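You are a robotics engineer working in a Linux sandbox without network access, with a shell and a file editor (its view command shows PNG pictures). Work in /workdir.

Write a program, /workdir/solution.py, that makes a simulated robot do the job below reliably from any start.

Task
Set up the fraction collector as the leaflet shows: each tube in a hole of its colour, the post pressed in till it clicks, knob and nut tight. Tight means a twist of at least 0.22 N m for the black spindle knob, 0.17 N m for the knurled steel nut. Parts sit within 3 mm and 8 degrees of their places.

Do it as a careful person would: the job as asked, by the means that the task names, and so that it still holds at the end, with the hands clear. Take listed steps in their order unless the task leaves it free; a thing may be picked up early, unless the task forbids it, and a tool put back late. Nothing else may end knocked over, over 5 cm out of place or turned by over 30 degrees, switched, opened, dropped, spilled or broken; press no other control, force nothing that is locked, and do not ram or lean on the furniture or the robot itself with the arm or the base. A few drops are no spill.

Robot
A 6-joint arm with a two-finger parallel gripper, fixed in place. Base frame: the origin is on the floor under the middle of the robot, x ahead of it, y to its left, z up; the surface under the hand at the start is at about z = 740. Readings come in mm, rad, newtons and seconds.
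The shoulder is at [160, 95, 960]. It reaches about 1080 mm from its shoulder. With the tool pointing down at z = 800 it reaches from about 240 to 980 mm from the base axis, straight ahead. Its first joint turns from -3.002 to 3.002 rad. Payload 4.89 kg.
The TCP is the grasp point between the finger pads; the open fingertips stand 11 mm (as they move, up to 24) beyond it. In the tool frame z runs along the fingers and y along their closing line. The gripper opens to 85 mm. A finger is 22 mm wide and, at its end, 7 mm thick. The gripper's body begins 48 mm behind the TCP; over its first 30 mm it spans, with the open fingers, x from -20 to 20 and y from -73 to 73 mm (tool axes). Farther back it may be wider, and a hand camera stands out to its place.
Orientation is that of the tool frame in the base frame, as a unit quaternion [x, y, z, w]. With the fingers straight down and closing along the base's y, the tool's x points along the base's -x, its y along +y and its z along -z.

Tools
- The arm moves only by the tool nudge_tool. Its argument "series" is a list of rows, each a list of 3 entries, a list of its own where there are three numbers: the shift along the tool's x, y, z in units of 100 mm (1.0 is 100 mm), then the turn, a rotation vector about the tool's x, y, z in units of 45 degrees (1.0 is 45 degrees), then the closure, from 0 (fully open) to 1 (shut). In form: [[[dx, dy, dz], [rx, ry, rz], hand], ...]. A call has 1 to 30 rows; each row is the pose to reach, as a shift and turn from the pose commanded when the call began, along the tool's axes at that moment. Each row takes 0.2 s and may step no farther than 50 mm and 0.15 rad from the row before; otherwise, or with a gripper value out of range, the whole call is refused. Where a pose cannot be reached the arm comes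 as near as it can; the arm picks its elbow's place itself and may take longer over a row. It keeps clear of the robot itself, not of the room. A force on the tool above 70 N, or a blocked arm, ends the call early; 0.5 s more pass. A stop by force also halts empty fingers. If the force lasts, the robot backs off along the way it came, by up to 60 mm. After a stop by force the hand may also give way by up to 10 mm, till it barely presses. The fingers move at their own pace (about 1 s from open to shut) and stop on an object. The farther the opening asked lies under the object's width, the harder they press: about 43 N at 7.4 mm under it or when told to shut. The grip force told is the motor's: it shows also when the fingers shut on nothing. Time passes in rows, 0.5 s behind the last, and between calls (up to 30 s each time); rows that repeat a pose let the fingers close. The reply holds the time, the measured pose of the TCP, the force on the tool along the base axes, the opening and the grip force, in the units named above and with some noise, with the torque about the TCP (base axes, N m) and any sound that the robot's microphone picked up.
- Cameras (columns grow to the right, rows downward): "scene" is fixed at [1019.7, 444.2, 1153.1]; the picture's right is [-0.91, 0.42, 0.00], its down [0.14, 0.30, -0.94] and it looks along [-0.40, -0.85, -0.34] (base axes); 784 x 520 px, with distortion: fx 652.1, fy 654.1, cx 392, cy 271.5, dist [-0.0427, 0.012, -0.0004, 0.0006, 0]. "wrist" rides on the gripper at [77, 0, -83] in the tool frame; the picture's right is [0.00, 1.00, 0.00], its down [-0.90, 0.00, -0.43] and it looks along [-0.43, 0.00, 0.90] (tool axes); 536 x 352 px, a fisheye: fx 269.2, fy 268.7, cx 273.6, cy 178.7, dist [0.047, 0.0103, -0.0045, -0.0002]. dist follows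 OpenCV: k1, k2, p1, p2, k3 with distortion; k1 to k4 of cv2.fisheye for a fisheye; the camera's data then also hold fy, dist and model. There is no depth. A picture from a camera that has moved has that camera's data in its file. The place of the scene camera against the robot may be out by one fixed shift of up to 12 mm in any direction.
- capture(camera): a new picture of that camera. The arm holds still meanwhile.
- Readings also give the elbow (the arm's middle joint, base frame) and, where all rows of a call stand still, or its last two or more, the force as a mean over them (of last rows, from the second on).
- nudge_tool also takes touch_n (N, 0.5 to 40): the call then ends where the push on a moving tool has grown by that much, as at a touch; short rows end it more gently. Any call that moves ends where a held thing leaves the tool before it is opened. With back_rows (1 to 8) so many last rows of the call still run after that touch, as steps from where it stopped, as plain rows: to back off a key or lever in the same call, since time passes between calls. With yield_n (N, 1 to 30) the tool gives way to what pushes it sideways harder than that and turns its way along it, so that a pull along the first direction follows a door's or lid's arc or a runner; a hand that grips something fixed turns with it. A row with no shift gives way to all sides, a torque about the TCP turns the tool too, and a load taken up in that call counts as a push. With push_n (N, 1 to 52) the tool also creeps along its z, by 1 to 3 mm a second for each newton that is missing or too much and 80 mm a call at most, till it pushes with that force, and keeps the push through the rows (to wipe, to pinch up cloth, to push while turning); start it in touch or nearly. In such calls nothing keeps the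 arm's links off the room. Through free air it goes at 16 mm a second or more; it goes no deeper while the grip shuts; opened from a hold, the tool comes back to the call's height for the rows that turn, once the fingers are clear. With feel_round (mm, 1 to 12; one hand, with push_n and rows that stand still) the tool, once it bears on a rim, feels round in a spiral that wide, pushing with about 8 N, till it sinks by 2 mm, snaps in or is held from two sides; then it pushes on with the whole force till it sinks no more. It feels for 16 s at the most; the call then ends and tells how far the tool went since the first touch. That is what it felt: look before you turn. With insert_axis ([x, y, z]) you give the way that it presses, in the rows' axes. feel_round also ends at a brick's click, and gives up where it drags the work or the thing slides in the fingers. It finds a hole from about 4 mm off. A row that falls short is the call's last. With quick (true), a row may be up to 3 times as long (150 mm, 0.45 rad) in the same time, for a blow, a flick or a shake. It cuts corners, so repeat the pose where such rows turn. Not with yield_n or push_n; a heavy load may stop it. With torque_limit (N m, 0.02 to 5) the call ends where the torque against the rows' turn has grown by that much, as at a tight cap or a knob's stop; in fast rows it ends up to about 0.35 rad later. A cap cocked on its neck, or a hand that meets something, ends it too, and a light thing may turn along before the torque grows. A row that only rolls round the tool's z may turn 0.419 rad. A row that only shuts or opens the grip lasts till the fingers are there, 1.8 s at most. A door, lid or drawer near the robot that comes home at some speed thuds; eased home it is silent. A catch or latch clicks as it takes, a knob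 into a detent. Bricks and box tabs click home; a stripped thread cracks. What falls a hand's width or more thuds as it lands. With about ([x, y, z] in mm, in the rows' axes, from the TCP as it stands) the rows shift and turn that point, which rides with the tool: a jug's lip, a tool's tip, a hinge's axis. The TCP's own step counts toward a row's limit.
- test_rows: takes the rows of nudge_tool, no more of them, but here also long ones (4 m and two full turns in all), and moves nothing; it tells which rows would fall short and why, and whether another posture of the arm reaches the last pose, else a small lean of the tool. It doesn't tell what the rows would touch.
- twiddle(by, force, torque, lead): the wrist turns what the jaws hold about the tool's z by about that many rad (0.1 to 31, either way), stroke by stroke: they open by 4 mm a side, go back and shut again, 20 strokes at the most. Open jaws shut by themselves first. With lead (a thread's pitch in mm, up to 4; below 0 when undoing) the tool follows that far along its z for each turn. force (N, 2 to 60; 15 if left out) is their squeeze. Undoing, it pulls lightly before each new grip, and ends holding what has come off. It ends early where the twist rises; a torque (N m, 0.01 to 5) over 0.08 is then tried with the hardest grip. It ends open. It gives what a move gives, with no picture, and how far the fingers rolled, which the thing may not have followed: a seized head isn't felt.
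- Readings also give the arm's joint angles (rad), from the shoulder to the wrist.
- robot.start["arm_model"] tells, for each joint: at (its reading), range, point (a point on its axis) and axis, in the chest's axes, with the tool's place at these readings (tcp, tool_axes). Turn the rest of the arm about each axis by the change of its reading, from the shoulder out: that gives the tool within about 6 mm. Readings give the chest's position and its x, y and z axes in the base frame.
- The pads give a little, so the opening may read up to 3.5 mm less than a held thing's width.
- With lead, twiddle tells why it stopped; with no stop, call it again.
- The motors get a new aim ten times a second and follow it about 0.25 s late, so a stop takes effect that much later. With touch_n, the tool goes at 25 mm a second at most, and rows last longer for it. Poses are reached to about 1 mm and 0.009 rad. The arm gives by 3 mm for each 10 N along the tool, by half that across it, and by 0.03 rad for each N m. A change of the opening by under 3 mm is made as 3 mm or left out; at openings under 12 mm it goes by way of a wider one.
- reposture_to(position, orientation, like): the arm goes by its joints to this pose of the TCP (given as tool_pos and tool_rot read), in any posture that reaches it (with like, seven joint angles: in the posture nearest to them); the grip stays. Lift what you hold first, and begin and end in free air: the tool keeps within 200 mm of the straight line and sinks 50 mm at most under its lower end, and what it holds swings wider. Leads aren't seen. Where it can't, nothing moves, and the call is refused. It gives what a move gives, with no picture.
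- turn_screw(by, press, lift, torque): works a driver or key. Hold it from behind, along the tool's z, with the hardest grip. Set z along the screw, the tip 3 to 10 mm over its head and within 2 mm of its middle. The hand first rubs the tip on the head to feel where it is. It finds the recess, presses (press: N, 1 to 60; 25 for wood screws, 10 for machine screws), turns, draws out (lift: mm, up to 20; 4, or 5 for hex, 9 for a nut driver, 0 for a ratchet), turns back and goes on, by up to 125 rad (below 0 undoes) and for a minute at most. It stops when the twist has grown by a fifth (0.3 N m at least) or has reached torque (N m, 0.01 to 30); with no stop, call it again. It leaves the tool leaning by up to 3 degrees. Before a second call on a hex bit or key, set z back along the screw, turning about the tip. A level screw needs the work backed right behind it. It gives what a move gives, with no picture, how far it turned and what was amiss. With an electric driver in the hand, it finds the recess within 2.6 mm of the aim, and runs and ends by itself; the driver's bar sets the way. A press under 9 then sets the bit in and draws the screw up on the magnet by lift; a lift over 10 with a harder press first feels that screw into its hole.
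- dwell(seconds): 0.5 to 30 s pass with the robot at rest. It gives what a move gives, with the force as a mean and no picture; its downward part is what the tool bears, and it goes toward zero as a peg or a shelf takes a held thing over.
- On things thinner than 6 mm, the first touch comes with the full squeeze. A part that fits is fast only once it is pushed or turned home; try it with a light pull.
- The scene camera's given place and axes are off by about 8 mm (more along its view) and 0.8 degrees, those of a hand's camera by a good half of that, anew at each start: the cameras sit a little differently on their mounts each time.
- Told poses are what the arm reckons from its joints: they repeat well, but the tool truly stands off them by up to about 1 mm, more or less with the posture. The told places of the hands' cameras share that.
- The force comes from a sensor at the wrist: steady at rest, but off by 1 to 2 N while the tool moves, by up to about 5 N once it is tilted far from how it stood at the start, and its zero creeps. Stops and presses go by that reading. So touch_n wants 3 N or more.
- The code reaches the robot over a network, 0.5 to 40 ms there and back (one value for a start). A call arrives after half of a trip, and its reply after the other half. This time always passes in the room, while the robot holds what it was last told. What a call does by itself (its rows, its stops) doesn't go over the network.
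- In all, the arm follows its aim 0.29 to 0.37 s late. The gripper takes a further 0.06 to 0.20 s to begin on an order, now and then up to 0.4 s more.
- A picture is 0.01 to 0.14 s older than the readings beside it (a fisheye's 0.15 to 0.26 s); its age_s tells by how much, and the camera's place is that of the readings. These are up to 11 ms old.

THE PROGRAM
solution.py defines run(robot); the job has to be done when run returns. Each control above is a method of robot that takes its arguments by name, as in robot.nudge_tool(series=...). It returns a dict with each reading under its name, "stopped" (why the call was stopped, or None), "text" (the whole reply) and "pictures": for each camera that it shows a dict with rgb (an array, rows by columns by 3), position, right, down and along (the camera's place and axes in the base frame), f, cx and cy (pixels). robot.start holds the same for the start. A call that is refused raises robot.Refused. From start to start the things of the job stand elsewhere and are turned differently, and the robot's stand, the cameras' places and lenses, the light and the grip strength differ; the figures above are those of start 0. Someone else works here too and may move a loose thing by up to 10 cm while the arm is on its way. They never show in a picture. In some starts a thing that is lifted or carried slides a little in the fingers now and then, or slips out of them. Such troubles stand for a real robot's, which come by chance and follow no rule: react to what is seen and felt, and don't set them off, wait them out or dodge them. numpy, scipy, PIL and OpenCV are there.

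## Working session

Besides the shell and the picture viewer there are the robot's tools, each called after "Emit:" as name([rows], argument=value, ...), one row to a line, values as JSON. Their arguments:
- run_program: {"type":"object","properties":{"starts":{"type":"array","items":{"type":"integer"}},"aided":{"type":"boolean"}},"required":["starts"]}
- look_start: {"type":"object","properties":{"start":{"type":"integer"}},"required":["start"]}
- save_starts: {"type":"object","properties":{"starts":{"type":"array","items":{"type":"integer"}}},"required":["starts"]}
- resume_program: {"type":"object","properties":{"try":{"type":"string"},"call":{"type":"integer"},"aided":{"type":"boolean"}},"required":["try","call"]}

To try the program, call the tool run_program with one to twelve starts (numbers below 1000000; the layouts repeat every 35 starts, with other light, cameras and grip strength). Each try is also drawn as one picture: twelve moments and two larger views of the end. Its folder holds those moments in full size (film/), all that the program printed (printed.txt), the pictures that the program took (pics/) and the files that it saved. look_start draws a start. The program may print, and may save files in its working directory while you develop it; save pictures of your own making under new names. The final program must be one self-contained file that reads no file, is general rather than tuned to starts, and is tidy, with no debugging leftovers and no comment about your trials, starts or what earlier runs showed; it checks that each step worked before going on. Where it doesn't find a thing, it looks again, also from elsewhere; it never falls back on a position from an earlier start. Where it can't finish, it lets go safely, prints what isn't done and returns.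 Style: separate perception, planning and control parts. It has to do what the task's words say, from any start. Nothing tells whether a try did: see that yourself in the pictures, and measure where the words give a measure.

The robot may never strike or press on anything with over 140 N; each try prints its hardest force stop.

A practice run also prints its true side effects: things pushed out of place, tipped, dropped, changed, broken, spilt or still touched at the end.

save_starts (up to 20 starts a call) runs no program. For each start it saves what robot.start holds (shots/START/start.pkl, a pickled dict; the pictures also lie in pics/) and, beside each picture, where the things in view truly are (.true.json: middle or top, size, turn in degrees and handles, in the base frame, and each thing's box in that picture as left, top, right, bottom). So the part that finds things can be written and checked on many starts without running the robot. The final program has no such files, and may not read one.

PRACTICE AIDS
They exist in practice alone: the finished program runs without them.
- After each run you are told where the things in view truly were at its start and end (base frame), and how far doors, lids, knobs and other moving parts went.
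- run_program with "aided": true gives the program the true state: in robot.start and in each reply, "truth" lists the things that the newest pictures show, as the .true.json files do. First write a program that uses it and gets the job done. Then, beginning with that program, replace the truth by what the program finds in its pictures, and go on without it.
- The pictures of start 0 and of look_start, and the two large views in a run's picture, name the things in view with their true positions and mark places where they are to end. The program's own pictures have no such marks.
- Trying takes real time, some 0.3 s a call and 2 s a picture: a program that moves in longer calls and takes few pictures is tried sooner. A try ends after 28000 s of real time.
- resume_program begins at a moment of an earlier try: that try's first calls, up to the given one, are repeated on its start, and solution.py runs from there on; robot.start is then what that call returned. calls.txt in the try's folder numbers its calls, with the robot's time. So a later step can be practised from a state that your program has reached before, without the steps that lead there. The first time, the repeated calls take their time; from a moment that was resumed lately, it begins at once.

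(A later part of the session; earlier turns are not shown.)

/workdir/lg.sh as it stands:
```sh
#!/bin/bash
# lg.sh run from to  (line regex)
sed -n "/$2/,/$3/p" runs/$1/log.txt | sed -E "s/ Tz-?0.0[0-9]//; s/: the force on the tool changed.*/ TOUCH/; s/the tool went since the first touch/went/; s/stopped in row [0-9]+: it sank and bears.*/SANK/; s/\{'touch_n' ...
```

Emit:
run_program(starts=[147,158,166,142,144,151,160,163,169,172])

```text
start 147: the program ran to its end; ended at 1332 s after 466 calls; force stops 0; side effects: none; picture: runs/030_start147/film.png
truly, at the start (base frame, mm): collector drive middle [657.0, -230.0, 802.0], turned -90.0 degrees; silver turntable middle [610.0, -4.0, 758.0], turned -91.0 degrees; black tube disc middle [544.0, -485.0, 750.0], turned -174.0 degrees; red collection tube middle [789.0, 209.0, 775.0], turned 104.0 degrees; red collection tube middle [691.0, -571.0, 775.0], turned 48.0 degrees; green collection tube middle [584.0, 191.0, 775.0], turned 128.0 degrees; green collection tube middle [779.0, -606.0, 775.0], turned -73.0 degrees; green collection tube middle [398.0, -55.0, 775.0], turned -161.0 degrees; yellow collection tube middle [814.0, -427.0, 770.0], turned -57.0 degrees; blue collection tube middle [774.0, -13.0, 779.0], turned -92.0 degrees; blue collection tube middle [506.0, -279.0, 775.0], turned 0.0 degrees; orange drip arm middle [415.0, -200.0, 746.0], turned -74.0 degrees; purple drop counter middle [842.0, 108.0, 752.0], turned -15.0 degrees; steel drip cup middle [486.0, 179.0, 765.0], turned 63.0 degrees; black spindle knob middle [442.0, 46.0, 751.0], turned 58.0 degrees; square post middle [685.0, 113.0, 802.0], turned -91.0 degrees
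truly, at the end (base frame, mm): collector drive middle [656.0, -230.0, 802.0], turned -90.0 degrees; silver turntable middle [660.0, -210.0, 814.0], turned -110.0 degrees; black tube disc middle [660.0, -210.0, 842.0], turned -91.0 degrees; red collection tube middle [718.0, -211.0, 835.0], turned 115.0 degrees; red collection tube middle [701.0, -252.0, 835.0], turned 69.0 degrees; green collection tube middle [660.0, -151.0, 835.0], turned 94.0 degrees; green collection tube middle [620.0, -168.0, 835.0], turned -12.0 degrees; green collection tube middle [702.0, -169.0, 835.0], turned 177.0 degrees; yellow collection tube middle [601.0, -209.0, 835.0], turned -50.0 degrees; blue collection tube middle [660.0, -268.0, 835.0], turned -115.0 degrees; blue collection tube middle [619.0, -251.0, 835.0], turned 8.0 degrees; orange drip arm middle [701.0, -279.0, 890.0], turned -91.0 degrees; purple drop counter middle [701.0, -251.0, 898.0], turned -41.0 degrees; steel drip cup middle [701.0, -251.0, 915.0], turned 19.0 degrees; black spindle knob middle [660.0, -210.0, 863.0], turned -4.0 degrees; square post middle [701.0, -310.0, 848.0], turned -91.0 degrees
All is set up.

start 158: the program ran to its end; ended at 1227 s after 464 calls; force stops 0; side effects: none; picture: runs/030_start158/film.png
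truly, at the start (base frame, mm): collector drive middle [707.0, 170.0, 802.0], turned -90.0 degrees; silver turntable middle [665.0, 385.0, 758.0], turned -90.0 degrees; black tube disc middle [665.0, -45.0, 750.0], turned -110.0 degrees; red collection tube middle [865.0, 431.0, 775.0], turned -112.0 degrees; red collection tube middle [671.0, -199.0, 775.0], turned -74.0 degrees; green collection tube middle [912.0, 466.0, 775.0], turned -78.0 degrees; green collection tube middle [830.0, 129.0, 775.0], turned -35.0 degrees; green collection tube middle [534.0, 253.0, 775.0], turned -174.0 degrees; yellow collection tube middle [874.0, -81.0, 775.0], turned -25.0 degrees; blue collection tube middle [752.0, 607.0, 775.0], turned -21.0 degrees; blue collection tube middle [795.0, -199.0, 775.0], turned 12.0 degrees; orange drip arm middle [533.0, 182.0, 746.0], turned -50.0 degrees; purple drop counter middle [517.0, 571.0, 752.0], turned -89.0 degrees; steel drip cup middle [442.0, 196.0, 765.0], turned 11.0 degrees; black spindle knob middle [487.0, 326.0, 751.0], turned 57.0 degrees; square post middle [714.0, 507.0, 802.0], turned -106.0 degrees
truly, at the end (base frame, mm): collector drive middle [706.0, 170.0, 802.0], turned -90.0 degrees; silver turntable middle [710.0, 190.0, 814.0], turned -106.0 degrees; black tube disc middle [710.0, 190.0, 842.0], turned -90.0 degrees; red collection tube middle [752.0, 149.0, 835.0], turned -140.0 degrees; red collection tube middle [767.0, 190.0, 835.0], turned -26.0 degrees; green collection tube middle [669.0, 231.0, 835.0], turned -56.0 degrees; green collection tube middle [751.0, 230.0, 835.0], turned -71.0 degrees; green collection tube middle [710.0, 248.0, 835.0], turned 179.0 degrees; yellow collection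 tube middle [652.0, 190.0, 835.0], turned -1.0 degrees; blue collection tube middle [709.0, 132.0, 835.0], turned -52.0 degrees; blue collection tube middle [669.0, 149.0, 835.0], turned -5.0 degrees; orange drip arm middle [751.0, 120.0, 890.0], turned -90.0 degrees; purple drop counter middle [750.0, 149.0, 898.0], turned -47.0 degrees; steel drip cup middle [750.0, 149.0, 915.0], turned -123.0 degrees; black spindle knob middle [710.0, 190.0, 863.0], turned -22.0 degrees; square post middle [751.0, 90.0, 848.0], turned -180.0 degrees
Trouble: the drip cup slipped out of the fingers.
All is set up.

start 166: the program ran to its end; ended at 1318 s after 470 calls; force stops 0; side effects: none; picture: runs/030_start166/film.png
truly, at the start (base frame, mm): collector drive middle [415.0, 514.0, 802.0], turned -45.0 degrees; silver turntable middle [242.0, 623.0, 758.0], turned -44.0 degrees; black tube disc middle [566.0, 192.0, 750.0], turned 94.0 degrees; red collection tube middle [330.0, 813.0, 775.0], turned 61.0 degrees; red collection tube middle [580.0, 392.0, 775.0], turned -102.0 degrees; green collection tube middle [78.0, 516.0, 775.0], turned 70.0 degrees; green collection tube middle [757.0, 473.0, 775.0], turned 163.0 degrees; green collection tube middle [342.0, 670.0, 775.0], turned 50.0 degrees; yellow collection tube middle [718.0, 423.0, 775.0], turned -74.0 degrees; blue collection tube middle [152.0, 513.0, 775.0], turned -30.0 degrees; blue collection tube middle [773.0, 343.0, 751.0], turned -108.0 degrees; orange drip arm middle [413.0, 307.0, 746.0], turned -146.0 degrees; purple drop counter middle [69.0, 834.0, 752.0], turned -107.0 degrees; steel drip cup middle [129.0, 426.0, 765.0], turned 119.0 degrees; black spindle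 knob middle [-51.0, 611.0, 751.0], turned -11.0 degrees; square post middle [175.0, 852.0, 802.0], turned -30.0 degrees
truly, at the end (base frame, mm): collector drive middle [415.0, 514.0, 802.0], turned -45.0 degrees; silver turntable middle [403.0, 530.0, 814.0], turned -61.0 degrees; black tube disc middle [403.0, 530.0, 842.0], turned -45.0 degrees; red collection tube middle [445.0, 571.0, 835.0], turned 60.0 degrees; red collection tube middle [461.0, 529.0, 835.0], turned -86.0 degrees; green collection tube middle [363.0, 572.0, 835.0], turned 44.0 degrees; green collection tube middle [346.0, 530.0, 835.0], turned 177.0 degrees; green collection tube middle [404.0, 588.0, 835.0], turned -2.0 degrees; yellow collection tube middle [362.0, 490.0, 835.0], turned -49.0 degrees; blue collection tube middle [403.0, 472.0, 835.0], turned -86.0 degrees; blue collection tube middle [444.0, 489.0, 835.0], turned -52.0 degrees; orange drip arm middle [481.0, 510.0, 890.0], turned -45.0 degrees; purple drop counter middle [461.0, 530.0, 898.0], turned 131.0 degrees; steel drip cup middle [461.0, 530.0, 915.0], turned 91.0 degrees; black spindle knob middle [403.0, 530.0, 863.0], turned -80.0 degrees; square post middle [503.0, 488.0, 848.0], turned -45.0 degrees
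All is set up.

start 142: the program ran to its end; ended at 1111 s after 390 calls; force stops 0; side effects: none; picture: runs/030_start142/film.png
truly, at the start (base frame, mm): collector drive middle [514.0, -556.0, 802.0], turned -135.0 degrees; silver turntable middle [637.0, -375.0, 758.0], turned -135.0 degrees; black tube disc middle [272.0, -685.0, 750.0], turned 93.0 degrees; red collection tube middle [527.0, -207.0, 775.0], turned 106.0 degrees; red collection tube middle [403.0, -943.0, 775.0], turned 143.0 degrees; green collection tube middle [853.0, -493.0, 775.0], turned -137.0 degrees; green collection tube middle [328.0, -885.0, 775.0], turned 154.0 degrees; green collection tube middle [764.0, -244.0, 775.0], turned -176.0 degrees; yellow collection tube middle [566.0, -679.0, 775.0], turned -92.0 degrees; blue collection tube middle [837.0, -365.0, 775.0], turned -18.0 degrees; blue collection tube middle [616.0, -645.0, 775.0], turned -66.0 degrees; orange drip arm middle [380.0, -476.0, 746.0], turned 34.0 degrees; purple drop counter middle [468.0, -401.0, 752.0], turned -35.0 degrees; steel drip cup middle [791.0, -180.0, 765.0], turned -134.0 degrees; black spindle knob middle [448.0, -302.0, 751.0], turned 127.0 degrees; square post middle [767.0, -343.0, 802.0], turned -135.0 degrees
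truly, at the end (base frame, mm): collector drive middle [514.0, -556.0, 802.0], turned -135.0 degrees; silver turntable middle [531.0, -544.0, 814.0], turned -152.0 degrees; black tube disc middle [530.0, -544.0, 842.0], turned -135.0 degrees; red collection tube middle [571.0, -585.0, 835.0], turned 112.0 degrees; red collection tube middle [530.0, -602.0, 835.0], turned 37.0 degrees; green collection tube middle [588.0, -544.0, 835.0], turned 180.0 degrees; green collection tube middle [531.0, -486.0, 835.0], turned -149.0 degrees; green collection tube middle [572.0, -503.0, 835.0], turned 158.0 degrees; yellow collection tube middle [490.0, -503.0, 835.0], turned -93.0 degrees; blue collection tube middle [489.0, -584.0, 835.0], turned -46.0 degrees; blue collection tube middle [473.0, -544.0, 835.0], turned -85.0 degrees; orange drip arm middle [510.0, -622.0, 890.0], turned -135.0 degrees; purple drop counter middle [531.0, -602.0, 898.0], turned -43.0 degrees; steel drip cup middle [531.0, -602.0, 915.0], turned -157.0 degrees; black spindle knob middle [531.0, -544.0, 863.0], turned 87.0 degrees; square post middle [489.0, -644.0, 848.0], turned -135.0 degrees
All is set up.

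start 144: the program ran to its end; ended at 1262 s after 437 calls; force stops 0; side effects: none; picture: runs/030_start144/film.png
truly, at the start (base frame, mm): collector drive middle [698.0, 372.0, 802.0], turned -45.0 degrees; silver turntable middle [519.0, 511.0, 758.0], turned -47.0 degrees; black tube disc middle [751.0, 109.0, 750.0], turned 48.0 degrees; red collection tube middle [556.0, 758.0, 775.0], turned 47.0 degrees; red collection tube middle [857.0, 209.0, 775.0], turned 165.0 degrees; green collection tube middle [439.0, 259.0, 775.0], turned 56.0 degrees; green collection tube middle [809.0, 270.0, 775.0], turned -62.0 degrees; green collection tube middle [670.0, 697.0, 775.0], turned -147.0 degrees; yellow collection tube middle [904.0, 176.0, 775.0], turned 178.0 degrees; blue collection tube middle [640.0, 661.0, 775.0], turned -83.0 degrees; blue collection tube middle [846.0, 419.0, 775.0], turned -175.0 degrees; orange drip arm middle [566.0, 207.0, 746.0], turned -44.0 degrees; purple drop counter middle [418.0, 425.0, 752.0], turned 20.0 degrees; steel drip cup middle [248.0, 534.0, 765.0], turned 157.0 degrees; black spindle knob middle [606.0, 268.0, 751.0], turned -3.0 degrees; square post middle [449.0, 684.0, 802.0], turned -43.0 degrees
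truly, at the end (base frame, mm): collector drive middle [698.0, 372.0, 802.0], turned -45.0 degrees; silver turntable middle [686.0, 389.0, 814.0], turned -64.0 degrees; black tube disc middle [686.0, 389.0, 842.0], turned -45.0 degrees; red collection tube middle [727.0, 430.0, 835.0], turned 68.0 degrees; red collection tube middle [744.0, 390.0, 835.0], turned -180.0 degrees; green collection tube middle [644.0, 430.0, 835.0], turned 58.0 degrees; green collection tube middle [686.0, 447.0, 835.0], turned -61.0 degrees; green collection tube middle [628.0, 389.0, 835.0], turned -102.0 degrees; yellow collection tube middle [644.0, 348.0, 835.0], turned -163.0 degrees; blue collection tube middle [727.0, 347.0, 835.0], turned -105.0 degrees; blue collection tube middle [686.0, 331.0, 835.0], turned 171.0 degrees; orange drip arm middle [764.0, 369.0, 890.0], turned -45.0 degrees; purple drop counter middle [743.0, 388.0, 898.0], turned -1.0 degrees; steel drip cup middle [743.0, 388.0, 915.0], turned -165.0 degrees; black spindle knob middle [686.0, 389.0, 863.0], turned -29.0 degrees; square post middle [786.0, 347.0, 848.0], turned -45.0 degrees
All is set up.

start 151: the program ran to its end; ended at 1093 s after 388 calls; force stops 0; side effects: none; picture: runs/030_start151/film.png
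truly, at the start (base frame, mm): collector drive middle [485.0, 514.0, 802.0], turned -45.0 degrees; silver turntable middle [307.0, 622.0, 758.0], turned -49.0 degrees; black tube disc middle [603.0, 279.0, 750.0], turned -63.0 degrees; red collection tube middle [162.0, 433.0, 775.0], turned -24.0 degrees; red collection tube middle [650.0, 542.0, 775.0], turned 40.0 degrees; green collection tube middle [527.0, 638.0, 775.0], turned 72.0 degrees; green collection tube middle [806.0, 260.0, 775.0], turned 141.0 degrees; green collection tube middle [337.0, 370.0, 775.0], turned -90.0 degrees; yellow collection tube middle [895.0, 428.0, 775.0], turned 153.0 degrees; blue collection tube middle [417.0, 868.0, 775.0], turned 107.0 degrees; blue collection tube middle [825.0, 479.0, 775.0], turned 81.0 degrees; orange drip arm middle [445.0, 333.0, 746.0], turned 7.0 degrees; purple drop counter middle [167.0, 751.0, 752.0], turned 91.0 degrees; steel drip cup middle [104.0, 601.0, 765.0], turned 10.0 degrees; black spindle knob middle [293.0, 468.0, 751.0], turned 57.0 degrees; square post middle [258.0, 773.0, 802.0], turned -44.0 degrees
truly, at the end (base frame, mm): collector drive middle [485.0, 514.0, 802.0], turned -45.0 degrees; silver turntable middle [474.0, 530.0, 814.0], turned -65.0 degrees; black tube disc middle [474.0, 530.0, 842.0], turned -45.0 degrees; red collection tube middle [515.0, 571.0, 835.0], turned -35.0 degrees; red collection tube middle [532.0, 530.0, 835.0], turned 47.0 degrees; green collection tube middle [475.0, 588.0, 835.0], turned 27.0 degrees; green collection tube middle [416.0, 530.0, 835.0], turned -167.0 degrees; green collection tube middle [433.0, 572.0, 835.0], turned -86.0 degrees; yellow collection tube middle [434.0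, 490.0, 835.0], turned 179.0 degrees; blue collection tube middle [515.0, 489.0, 835.0], turned 87.0 degrees; blue collection tube middle [474.0, 472.0, 835.0], turned 113.0 degrees; orange drip arm middle [552.0, 510.0, 890.0], turned -45.0 degrees; purple drop counter middle [531.0, 530.0, 898.0], turned 10.0 degrees; steel drip cup middle [531.0, 530.0, 915.0], turned -27.0 degrees; black spindle knob middle [474.0, 530.0, 863.0], turned 10.0 degrees; square post middle [573.0, 488.0, 848.0], turned -45.0 degrees
All is set up.

start 160: the program ran to its end; ended at 1249 s after 455 calls; force stops 0; side effects: none; picture: runs/030_start160/film.png
truly, at the start (base frame, mm): collector drive middle [698.0, 231.0, 802.0], turned -45.0 degrees; silver turntable middle [504.0, 333.0, 758.0], turned 133.0 degrees; black tube disc middle [882.0, -55.0, 750.0], turned -39.0 degrees; red collection tube middle [558.0, 660.0, 775.0], turned -12.0 degrees; red collection tube middle [748.0, 37.0, 775.0], turned -122.0 degrees; green collection tube middle [565.0, 426.0, 775.0], turned -73.0 degrees; green collection tube middle [634.0, 82.0, 775.0], turned 64.0 degrees; green collection tube middle [660.0, 529.0, 775.0], turned -172.0 degrees; yellow collection tube middle [858.0, 97.0, 775.0], turned 6.0 degrees; blue collection tube middle [527.0, 560.0, 775.0], turned 158.0 degrees; blue collection tube middle [1013.0, 16.0, 775.0], turned 6.0 degrees; orange drip arm middle [649.0, -48.0, 746.0], turned -124.0 degrees; purple drop counter middle [328.0, 450.0, 752.0], turned -12.0 degrees; steel drip cup middle [291.0, 343.0, 765.0], turned 9.0 degrees; black spindle knob middle [384.0, 278.0, 751.0], turned -51.0 degrees; square post middle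 [444.0, 482.0, 802.0], turned -43.0 degrees
truly, at the end (base frame, mm): collector drive middle [698.0, 231.0, 802.0], turned -45.0 degrees; silver turntable middle [686.0, 248.0, 814.0], turned 127.0 degrees; black tube disc middle [686.0, 248.0, 842.0], turned -45.0 degrees; red collection tube middle [727.0, 289.0, 835.0], turned -86.0 degrees; red collection tube middle [745.0, 248.0, 835.0], turned -91.0 degrees; green collection tube middle [686.0, 306.0, 835.0], turned -87.0 degrees; green collection tube middle [644.0, 288.0, 835.0], turned 75.0 degrees; green collection tube middle [628.0, 248.0, 835.0], turned -146.0 degrees; yellow collection tube middle [645.0, 207.0, 835.0], turned 19.0 degrees; blue collection tube middle [728.0, 207.0, 835.0], turned 124.0 degrees; blue collection tube middle [685.0, 189.0, 835.0], turned 7.0 degrees; orange drip arm middle [764.0, 227.0, 890.0], turned -45.0 degrees; purple drop counter middle [744.0, 247.0, 898.0], turned -96.0 degrees; steel drip cup middle [744.0, 246.0, 915.0], turned -27.0 degrees; black spindle knob middle [686.0, 247.0, 863.0], turned -93.0 degrees; square post middle [786.0, 206.0, 848.0], turned -45.0 degrees
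All is set up.

start 163: the program ran to its end; ended at 1195 s after 437 calls; force stops 0; side effects: none; picture: runs/030_start163/film.png
truly, at the start (base frame, mm): collector drive middle [657.0, -130.0, 802.0], turned -90.0 degrees; silver turntable middle [620.0, 82.0, 758.0], turned -80.0 degrees; black tube disc middle [490.0, -373.0, 750.0], turned 4.0 degrees; red collection tube middle [867.0, 227.0, 775.0], turned 59.0 degrees; red collection tube middle [860.0, -414.0, 775.0], turned -178.0 degrees; green collection tube middle [868.0, 119.0, 775.0], turned 27.0 degrees; green collection tube middle [783.0, -183.0, 775.0], turned -47.0 degrees; green collection tube middle [740.0, 310.0, 775.0], turned 77.0 degrees; yellow collection tube middle [649.0, -456.0, 775.0], turned 62.0 degrees; blue collection tube middle [462.0, 42.0, 775.0], turned -90.0 degrees; blue collection tube middle [810.0, -411.0, 775.0], turned 162.0 degrees; orange drip arm middle [450.0, -88.0, 746.0], turned -67.0 degrees; purple drop counter middle [823.0, 179.0, 752.0], turned 91.0 degrees; steel drip cup middle [481.0, 205.0, 765.0], turned 43.0 degrees; black spindle knob middle [530.0, -95.0, 751.0], turned -19.0 degrees; square post middle [670.0, 215.0, 802.0], turned -90.0 degrees
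truly, at the end (base frame, mm): collector drive middle [656.0, -130.0, 802.0], turned -90.0 degrees; silver turntable middle [660.0, -110.0, 814.0], turned -98.0 degrees; black tube disc middle [660.0, -110.0, 842.0], turned -90.0 degrees; red collection tube middle [718.0, -110.0, 835.0], turned 63.0 degrees; red collection tube middle [701.0, -151.0, 835.0], turned -164.0 degrees; green collection tube middle [661.0, -52.0, 835.0], turned 103.0 degrees; green collection tube middle [701.0, -69.0, 835.0], turned -54.0 degrees; green collection tube middle [619.0, -68.0, 835.0], turned 75.0 degrees; yellow collection tube middle [602.0, -110.0, 835.0], turned 88.0 degrees; blue collection tube middle [618.0, -150.0, 835.0], turned -126.0 degrees; blue collection tube middle [660.0, -168.0, 835.0], turned 175.0 degrees; orange drip arm middle [701.0, -180.0, 890.0], turned -91.0 degrees; purple drop counter middle [701.0, -151.0, 898.0], turned 58.0 degrees; steel drip cup middle [701.0, -151.0, 915.0], turned 3.0 degrees; black spindle knob middle [660.0, -110.0, 863.0], turned -52.0 degrees; square post middle [701.0, -210.0, 848.0], turned -90.0 degrees
All is set up.

start 169: the program ran to its end; ended at 1492 s after 548 calls; force stops 0; side effects: none; picture: runs/030_start169/film.png
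truly, at the start (base frame, mm): collector drive middle [657.0, -330.0, 802.0], turned -90.0 degrees; silver turntable middle [615.0, -115.0, 758.0], turned -90.0 degrees; black tube disc middle [498.0, -599.0, 750.0], turned 116.0 degrees; red collection tube middle [784.0, -270.0, 775.0], turned -174.0 degrees; red collection tube middle [786.0, -415.0, 775.0], turned 135.0 degrees; green collection tube middle [458.0, -241.0, 775.0], turned -53.0 degrees; green collection tube middle [774.0, -314.0, 775.0], turned -4.0 degrees; green collection tube middle [867.0, -30.0, 775.0], turned 64.0 degrees; yellow collection tube middle [865.0, -624.0, 775.0], turned 75.0 degrees; blue collection tube middle [840.0, 13.0, 775.0], turned -96.0 degrees; blue collection tube middle [819.0, -604.0, 775.0], turned 39.0 degrees; orange drip arm middle [413.0, -326.0, 746.0], turned -122.0 degrees; purple drop counter middle [436.0, -77.0, 752.0], turned 122.0 degrees; steel drip cup middle [415.0, -180.0, 765.0], turned -162.0 degrees; black spindle knob middle [358.0, -88.0, 751.0], turned 160.0 degrees; square post middle [670.0, 41.0, 802.0], turned -100.0 degrees
truly, at the end (base frame, mm): collector drive middle [656.0, -330.0, 802.0], turned -90.0 degrees; silver turntable middle [660.0, -310.0, 814.0], turned -103.0 degrees; black tube disc middle [660.0, -310.0, 842.0], turned -90.0 degrees; red collection tube middle [718.0, -309.0, 835.0], turned 155.0 degrees; red collection tube middle [701.0, -351.0, 835.0], turned 151.0 degrees; green collection tube middle [659.0, -251.0, 835.0], turned -45.0 degrees; green collection tube middle [701.0, -269.0, 835.0], turned -41.0 degrees; green collection tube middle [620.0, -269.0, 835.0], turned 110.0 degrees; yellow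 collection tube middle [601.0, -310.0, 835.0], turned 61.0 degrees; blue collection tube middle [659.0, -368.0, 835.0], turned -114.0 degrees; blue collection tube middle [619.0, -350.0, 835.0], turned 150.0 degrees; orange drip arm middle [700.0, -380.0, 890.0], turned -88.0 degrees; purple drop counter middle [699.0, -350.0, 898.0], turned 17.0 degrees; steel drip cup middle [699.0, -351.0, 915.0], turned -76.0 degrees; black spindle knob middle [660.0, -310.0, 863.0], turned 35.0 degrees; square post middle [701.0, -410.0, 848.0], turned -90.0 degrees
Trouble: the fingers did not close on the knob.
Trouble: the drop counter slipped out of the fingers.
All is set up.

start 172: the program ran to its end; ended at 1197 s after 434 calls; force stops 0; side effects: none; picture: runs/030_start172/film.png
truly, at the start (base frame, mm): collector drive middle [514.0, -556.0, 802.0], turned -135.0 degrees; silver turntable middle [629.0, -373.0, 758.0], turned -39.0 degrees; black tube disc middle [236.0, -671.0, 750.0], turned 116.0 degrees; red collection tube middle [748.0, -156.0, 775.0], turned 179.0 degrees; red collection tube middle [403.0, -484.0, 775.0], turned -155.0 degrees; green collection tube middle [868.0, -524.0, 775.0], turned 91.0 degrees; green collection tube middle [307.0, -803.0, 775.0], turned -120.0 degrees; green collection tube middle [807.0, -449.0, 775.0], turned -23.0 degrees; yellow collection tube middle [430.0, -854.0, 775.0], turned 125.0 degrees; blue collection tube middle [824.0, -222.0, 775.0], turned 49.0 degrees; blue collection tube middle [494.0, -903.0, 775.0], turned 16.0 degrees; orange drip arm middle [292.0, -402.0, 746.0], turned -175.0 degrees; purple drop counter middle [585.0, -210.0, 752.0], turned -31.0 degrees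; steel drip cup middle [427.0, -295.0, 765.0], turned 20.0 degrees; black spindle knob middle [533.0, -295.0, 751.0], turned 63.0 degrees; square post middle [768.0, -325.0, 802.0], turned -139.0 degrees
truly, at the end (base frame, mm): collector drive middle [514.0, -556.0, 802.0], turned -135.0 degrees; silver turntable middle [531.0, -544.0, 814.0], turned -57.0 degrees; black tube disc middle [531.0, -544.0, 842.0], turned -135.0 degrees; red collection tube middle [572.0, -585.0, 835.0], turned 174.0 degrees; red collection tube middle [531.0, -603.0, 835.0], turned -155.0 degrees; green collection tube middle [572.0, -502.0, 835.0], turned 108.0 degrees; green collection tube middle [531.0, -486.0, 835.0], turned -63.0 degrees; green collection tube middle [589.0, -544.0, 835.0], turned -67.0 degrees; yellow collection tube middle [489.0, -503.0, 835.0], turned 144.0 degrees; blue collection tube middle [490.0, -584.0, 835.0], turned 25.0 degrees; blue collection tube middle [473.0, -543.0, 835.0], turned 99.0 degrees; orange drip arm middle [511.0, -623.0, 890.0], turned -135.0 degrees; purple drop counter middle [531.0, -602.0, 898.0], turned -63.0 degrees; steel drip cup middle [532.0, -602.0, 915.0], turned 7.0 degrees; black spindle knob middle [531.0, -544.0, 863.0], turned 19.0 degrees; square post middle [489.0, -644.0, 848.0], turned -135.0 degrees
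Trouble: the drip arm slipped out of the fingers.
All is set up.
```

```bash
cd /workdir && for d in runs/030_*; do echo "$(basename $d) $(grep -E ' borne' $d/log.txt | tr -d '\n') snap:$(grep -c 'heard: snap' $d/log.txt) crack:$(grep -c -i crack $d/log.txt)"; done; N=8 python sm.py 030 | cut -c1-170
```

```text
030_start142  borne 0.41 borne 0.23 snap:1 crack:0
030_start144  borne 0.47 borne 0.23 snap:1 crack:0
030_start147  borne 0.36 borne 0.19 borne 0.23 snap:1 crack:0
030_start151  borne 0.32 borne 0.23 snap:1 crack:0
030_start158  borne 0.31 borne 0.24 snap:1 crack:0
030_start160  borne 0.28 borne 0.19 borne 0.24 snap:1 crack:0
030_start163  borne 0.47 borne 0.21 borne 0.23 snap:1 crack:0
030_start166  borne 0.29 borne 0.26 snap:1 crack:0
030_start169  borne 0.29 borne 0.21 borne 0.21 borne 0.23 snap:1 crack:0
030_start172  borne 0.32 borne 0.26 snap:1 crack:0
## 030_start142 t1112 views 114 feel: tube disc,nut | low: 
   tube disc@25: held 0.77 d [ 2.  -0.3  3.1] a4.6
   tube disc@26: held 0.73 d [ 1.5 -0.8  3.1] a4.7
   tube disc@27: held 0.72 d [ 1.8 -0.6  3.3] a4.6
   tube disc@28: held 0.64 d [ 1.8 -0.4  2.8] a4.9
   green@68: held 0.50 d [3.4 0.9 3.4] a0.0
   green@69: held 0.51 d [1.3 0.6 6.7] a0.1
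   green@70: held 0.34 d [1.1 0.6 6.6] a0.1
   arm@93: held 0.74 d [1.3 0.8 0.6] a7.3
## 030_start144 t1262 views 122 feel: tube disc,yellow,cup,cup,cup | low: 0.00 drip cup@113, 0.24 drip cup@115
   knob@32: held 0.54 d [-2.7  0.3  3.4] a0.0
   nut@96: slack 1.7
   nut@98: slack 1.4
   nut@98: set_down 0.0
   cup@113: search drip cup(106.8,559.3,5.7 y-15.1 l77) 0.47 0s
   cup@115: search drip cup(105.1,556.8,2.8 y-12.2 l69) 0.52 0s
   cup@116: held 0.45 d [-3.2 -1.   3.5] a6.4
   cup@117: held 0.51 d [-3.2  1.7  4. ] a6.6
## 030_start147 t1332 views 123 feel: turntable,tube disc,yellow,green,arm,counter | low: 0.23 drip arm@96
   survey@10: search yellow tube(787.3,-425.4,9.1 y-14.0 l48) 0.37 3s
   yellow@39: set_down -1.5707963267948966
   nut@101: slack 0.6
   nut@103: slack 0.9
   nut@103: set_down 0.0
## 030_start151 t1092 views 114 feel: red,arm,counter | low: 
## 030_start158 t1227 views 134 feel: tube disc,blue,red,green,arm | low: 0.14 drip cup@128
   survey@4: search tube disc None  9s
   survey@10: search drop counter(515.8,570.8,24.3 y-180.0 l180) 0.56 0s
   counter@104: set_down 1.5707963267948966
   counter@110: held 0.43 d [1.9 1.5 3.1] a11.4
   counter@110: inserted False err [ 3.9 -1.2 -3.8] aside 4.1
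   counter@113: held 0.54 d [ 4.6 -1.5 -0.8] a11.8
   counter@113: inserted True err [-0.9  1.  -2.7] aside 3.0
   cup@116.410: heard: thud stopped in row 6: the held thing left the tool; the commanded pose is now the measured one
## 030_start160 t1249 views 125 feel: turntable,tube disc,yellow,red,green,arm | low: 0.07 tube disc@15, 0.39 spindle@31, 0.34 tube disc@74, 0.32 tube disc@80
## 030_start163 t1195 views 123 feel: counter | low: 0.26 drip arm@91, 0.00 drop counter@104
   counter@104: search drop counter None  1s
   counter@108: search drop counter(893.2,113.7,-1.0 y0.0) 0.83 0s
   counter@111: search drop counter(893.4,113.6,-0.4 y-0.0) 0.80 0s
## 030_start166 t1318 views 134 feel: blue,post,arm | low: 0.15 drop counter@17, 0.34 blue tube@19, 0.02 blue tube@65, 0.34 drop counter@121
   survey@4: search tube disc None  4s
   survey@10: search drop counter(67.8,834.2,24.8 y-180.0 l180) 0.46 0s
   survey@10: search blue tube(806.6,330.9,14.5 y-23.0 l92) 0.35 3s
   survey@19: search blue tube None  1s
   blue@59: set_down -1.5707963267948966
   blue@62: set_down -0.0
   blue@63: held 0.57 d [18.9  0.7 14.7] a20.5
   blue@65: search blue tube(724.3,268.2,14.4 y45.5 l94) 0.50 0s
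## 030_start169 t1492 views 141 feel: yellow,green,post,arm,counter | low: 0.01 knob@35, 0.02 drip cup@135
   knob@33: the fingers did not close on the knob
   knob@35: search knob(318.2,-124.7,-0.6 y0.0) 0.73 0s
   knob@37: set_down 0.0
   post@94: search post(669.7,41.7,2.2 y79.9) 0.64 0s
   nut@107: set_down 0.0
   counter@117.472: heard: thud stopped in row 6: the held thing left the tool; the commanded pose is now the measured one
   counter@117: the drop counter slipped out of the fingers
   counter@121: search drop counter(419.0,-139.3,-3.4 y0.0) 0.60 0s
## 030_start172 t1197 views 128 feel: turntable,tube disc,yellow,blue,post | low: 0.03 tube disc@15
   arm@96.320: heard: thud stopped in row 5: the held thing left the tool; the commanded pose is now the measured one
   arm@96: the drip arm slipped out of the fingers
   arm@100: search drip arm(367.3,-364.4,-0.2 y-14.7) 0.73 1s
   arm@103: search drip arm(367.5,-364.7,-0.2 y-14.6) 0.88 1s
```

```bash
cd /workdir && ./lg.sh 030_start169 "== STEP knob" "did not close" | cut -c1-150 | tail -16
```

```text
== STEP knob call 79
 grasp knob(356.9,-88.2,-1.6 y0.0) 356.9,-88.2,28.5 h-17 t0.0 o48 None slack 9.9 0.4s
 .80 n23 446.4,5.1,75.4 h-17 t-0.1 F[ 0.5 0.5 -1.1] w48.1/0
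 view 32 446.4,5.1,75.4 h-17 t-0.1
 .82 n13 357.0,-88.0,59.1 h-17 t-0.1 F[ 0.6 0.4 -0.8] w48.1/0
 view 33 357.0,-88.0,59.1 h-17 t-0.1
 confirm [32, 33] 0.64 knob(356.9,-88.0,-1.0 y0.0) d [-0. 0.3 0.6]
 confirm [32, 33] 0.31 knob(357.2,-88.6,20.7 y180.0 l180) d [ 0.3 -0.4 0.3]
 grasp knob(356.9,-88.0,-1.0 y0.0) 356.9,-88.0,29.1 h-17 t0.0 o48 None slack 9.9 0.4s
 .84 n3 357.1,-88.0,59.1 h-17 t-0.1 F[ 0.2 0.8 -0.4] w48.1/0
 .85 T5 n10 357.2,-88.4,28.9 h-17 t-0.1 F[ 0.1 0.7 -0.4] w48.1/0
 .86 n3 357.2,-88.4,28.9 h-17 t-0.1 F[ 0.1 0.7 -0.4] w27.1/0
 .87 n3 357.2,-88.4,28.9 h-17 t-0.1 F[ 0.1 0.7 -0.3] w48.1/0
!! TROUBLE the fingers did not close on the knob
```

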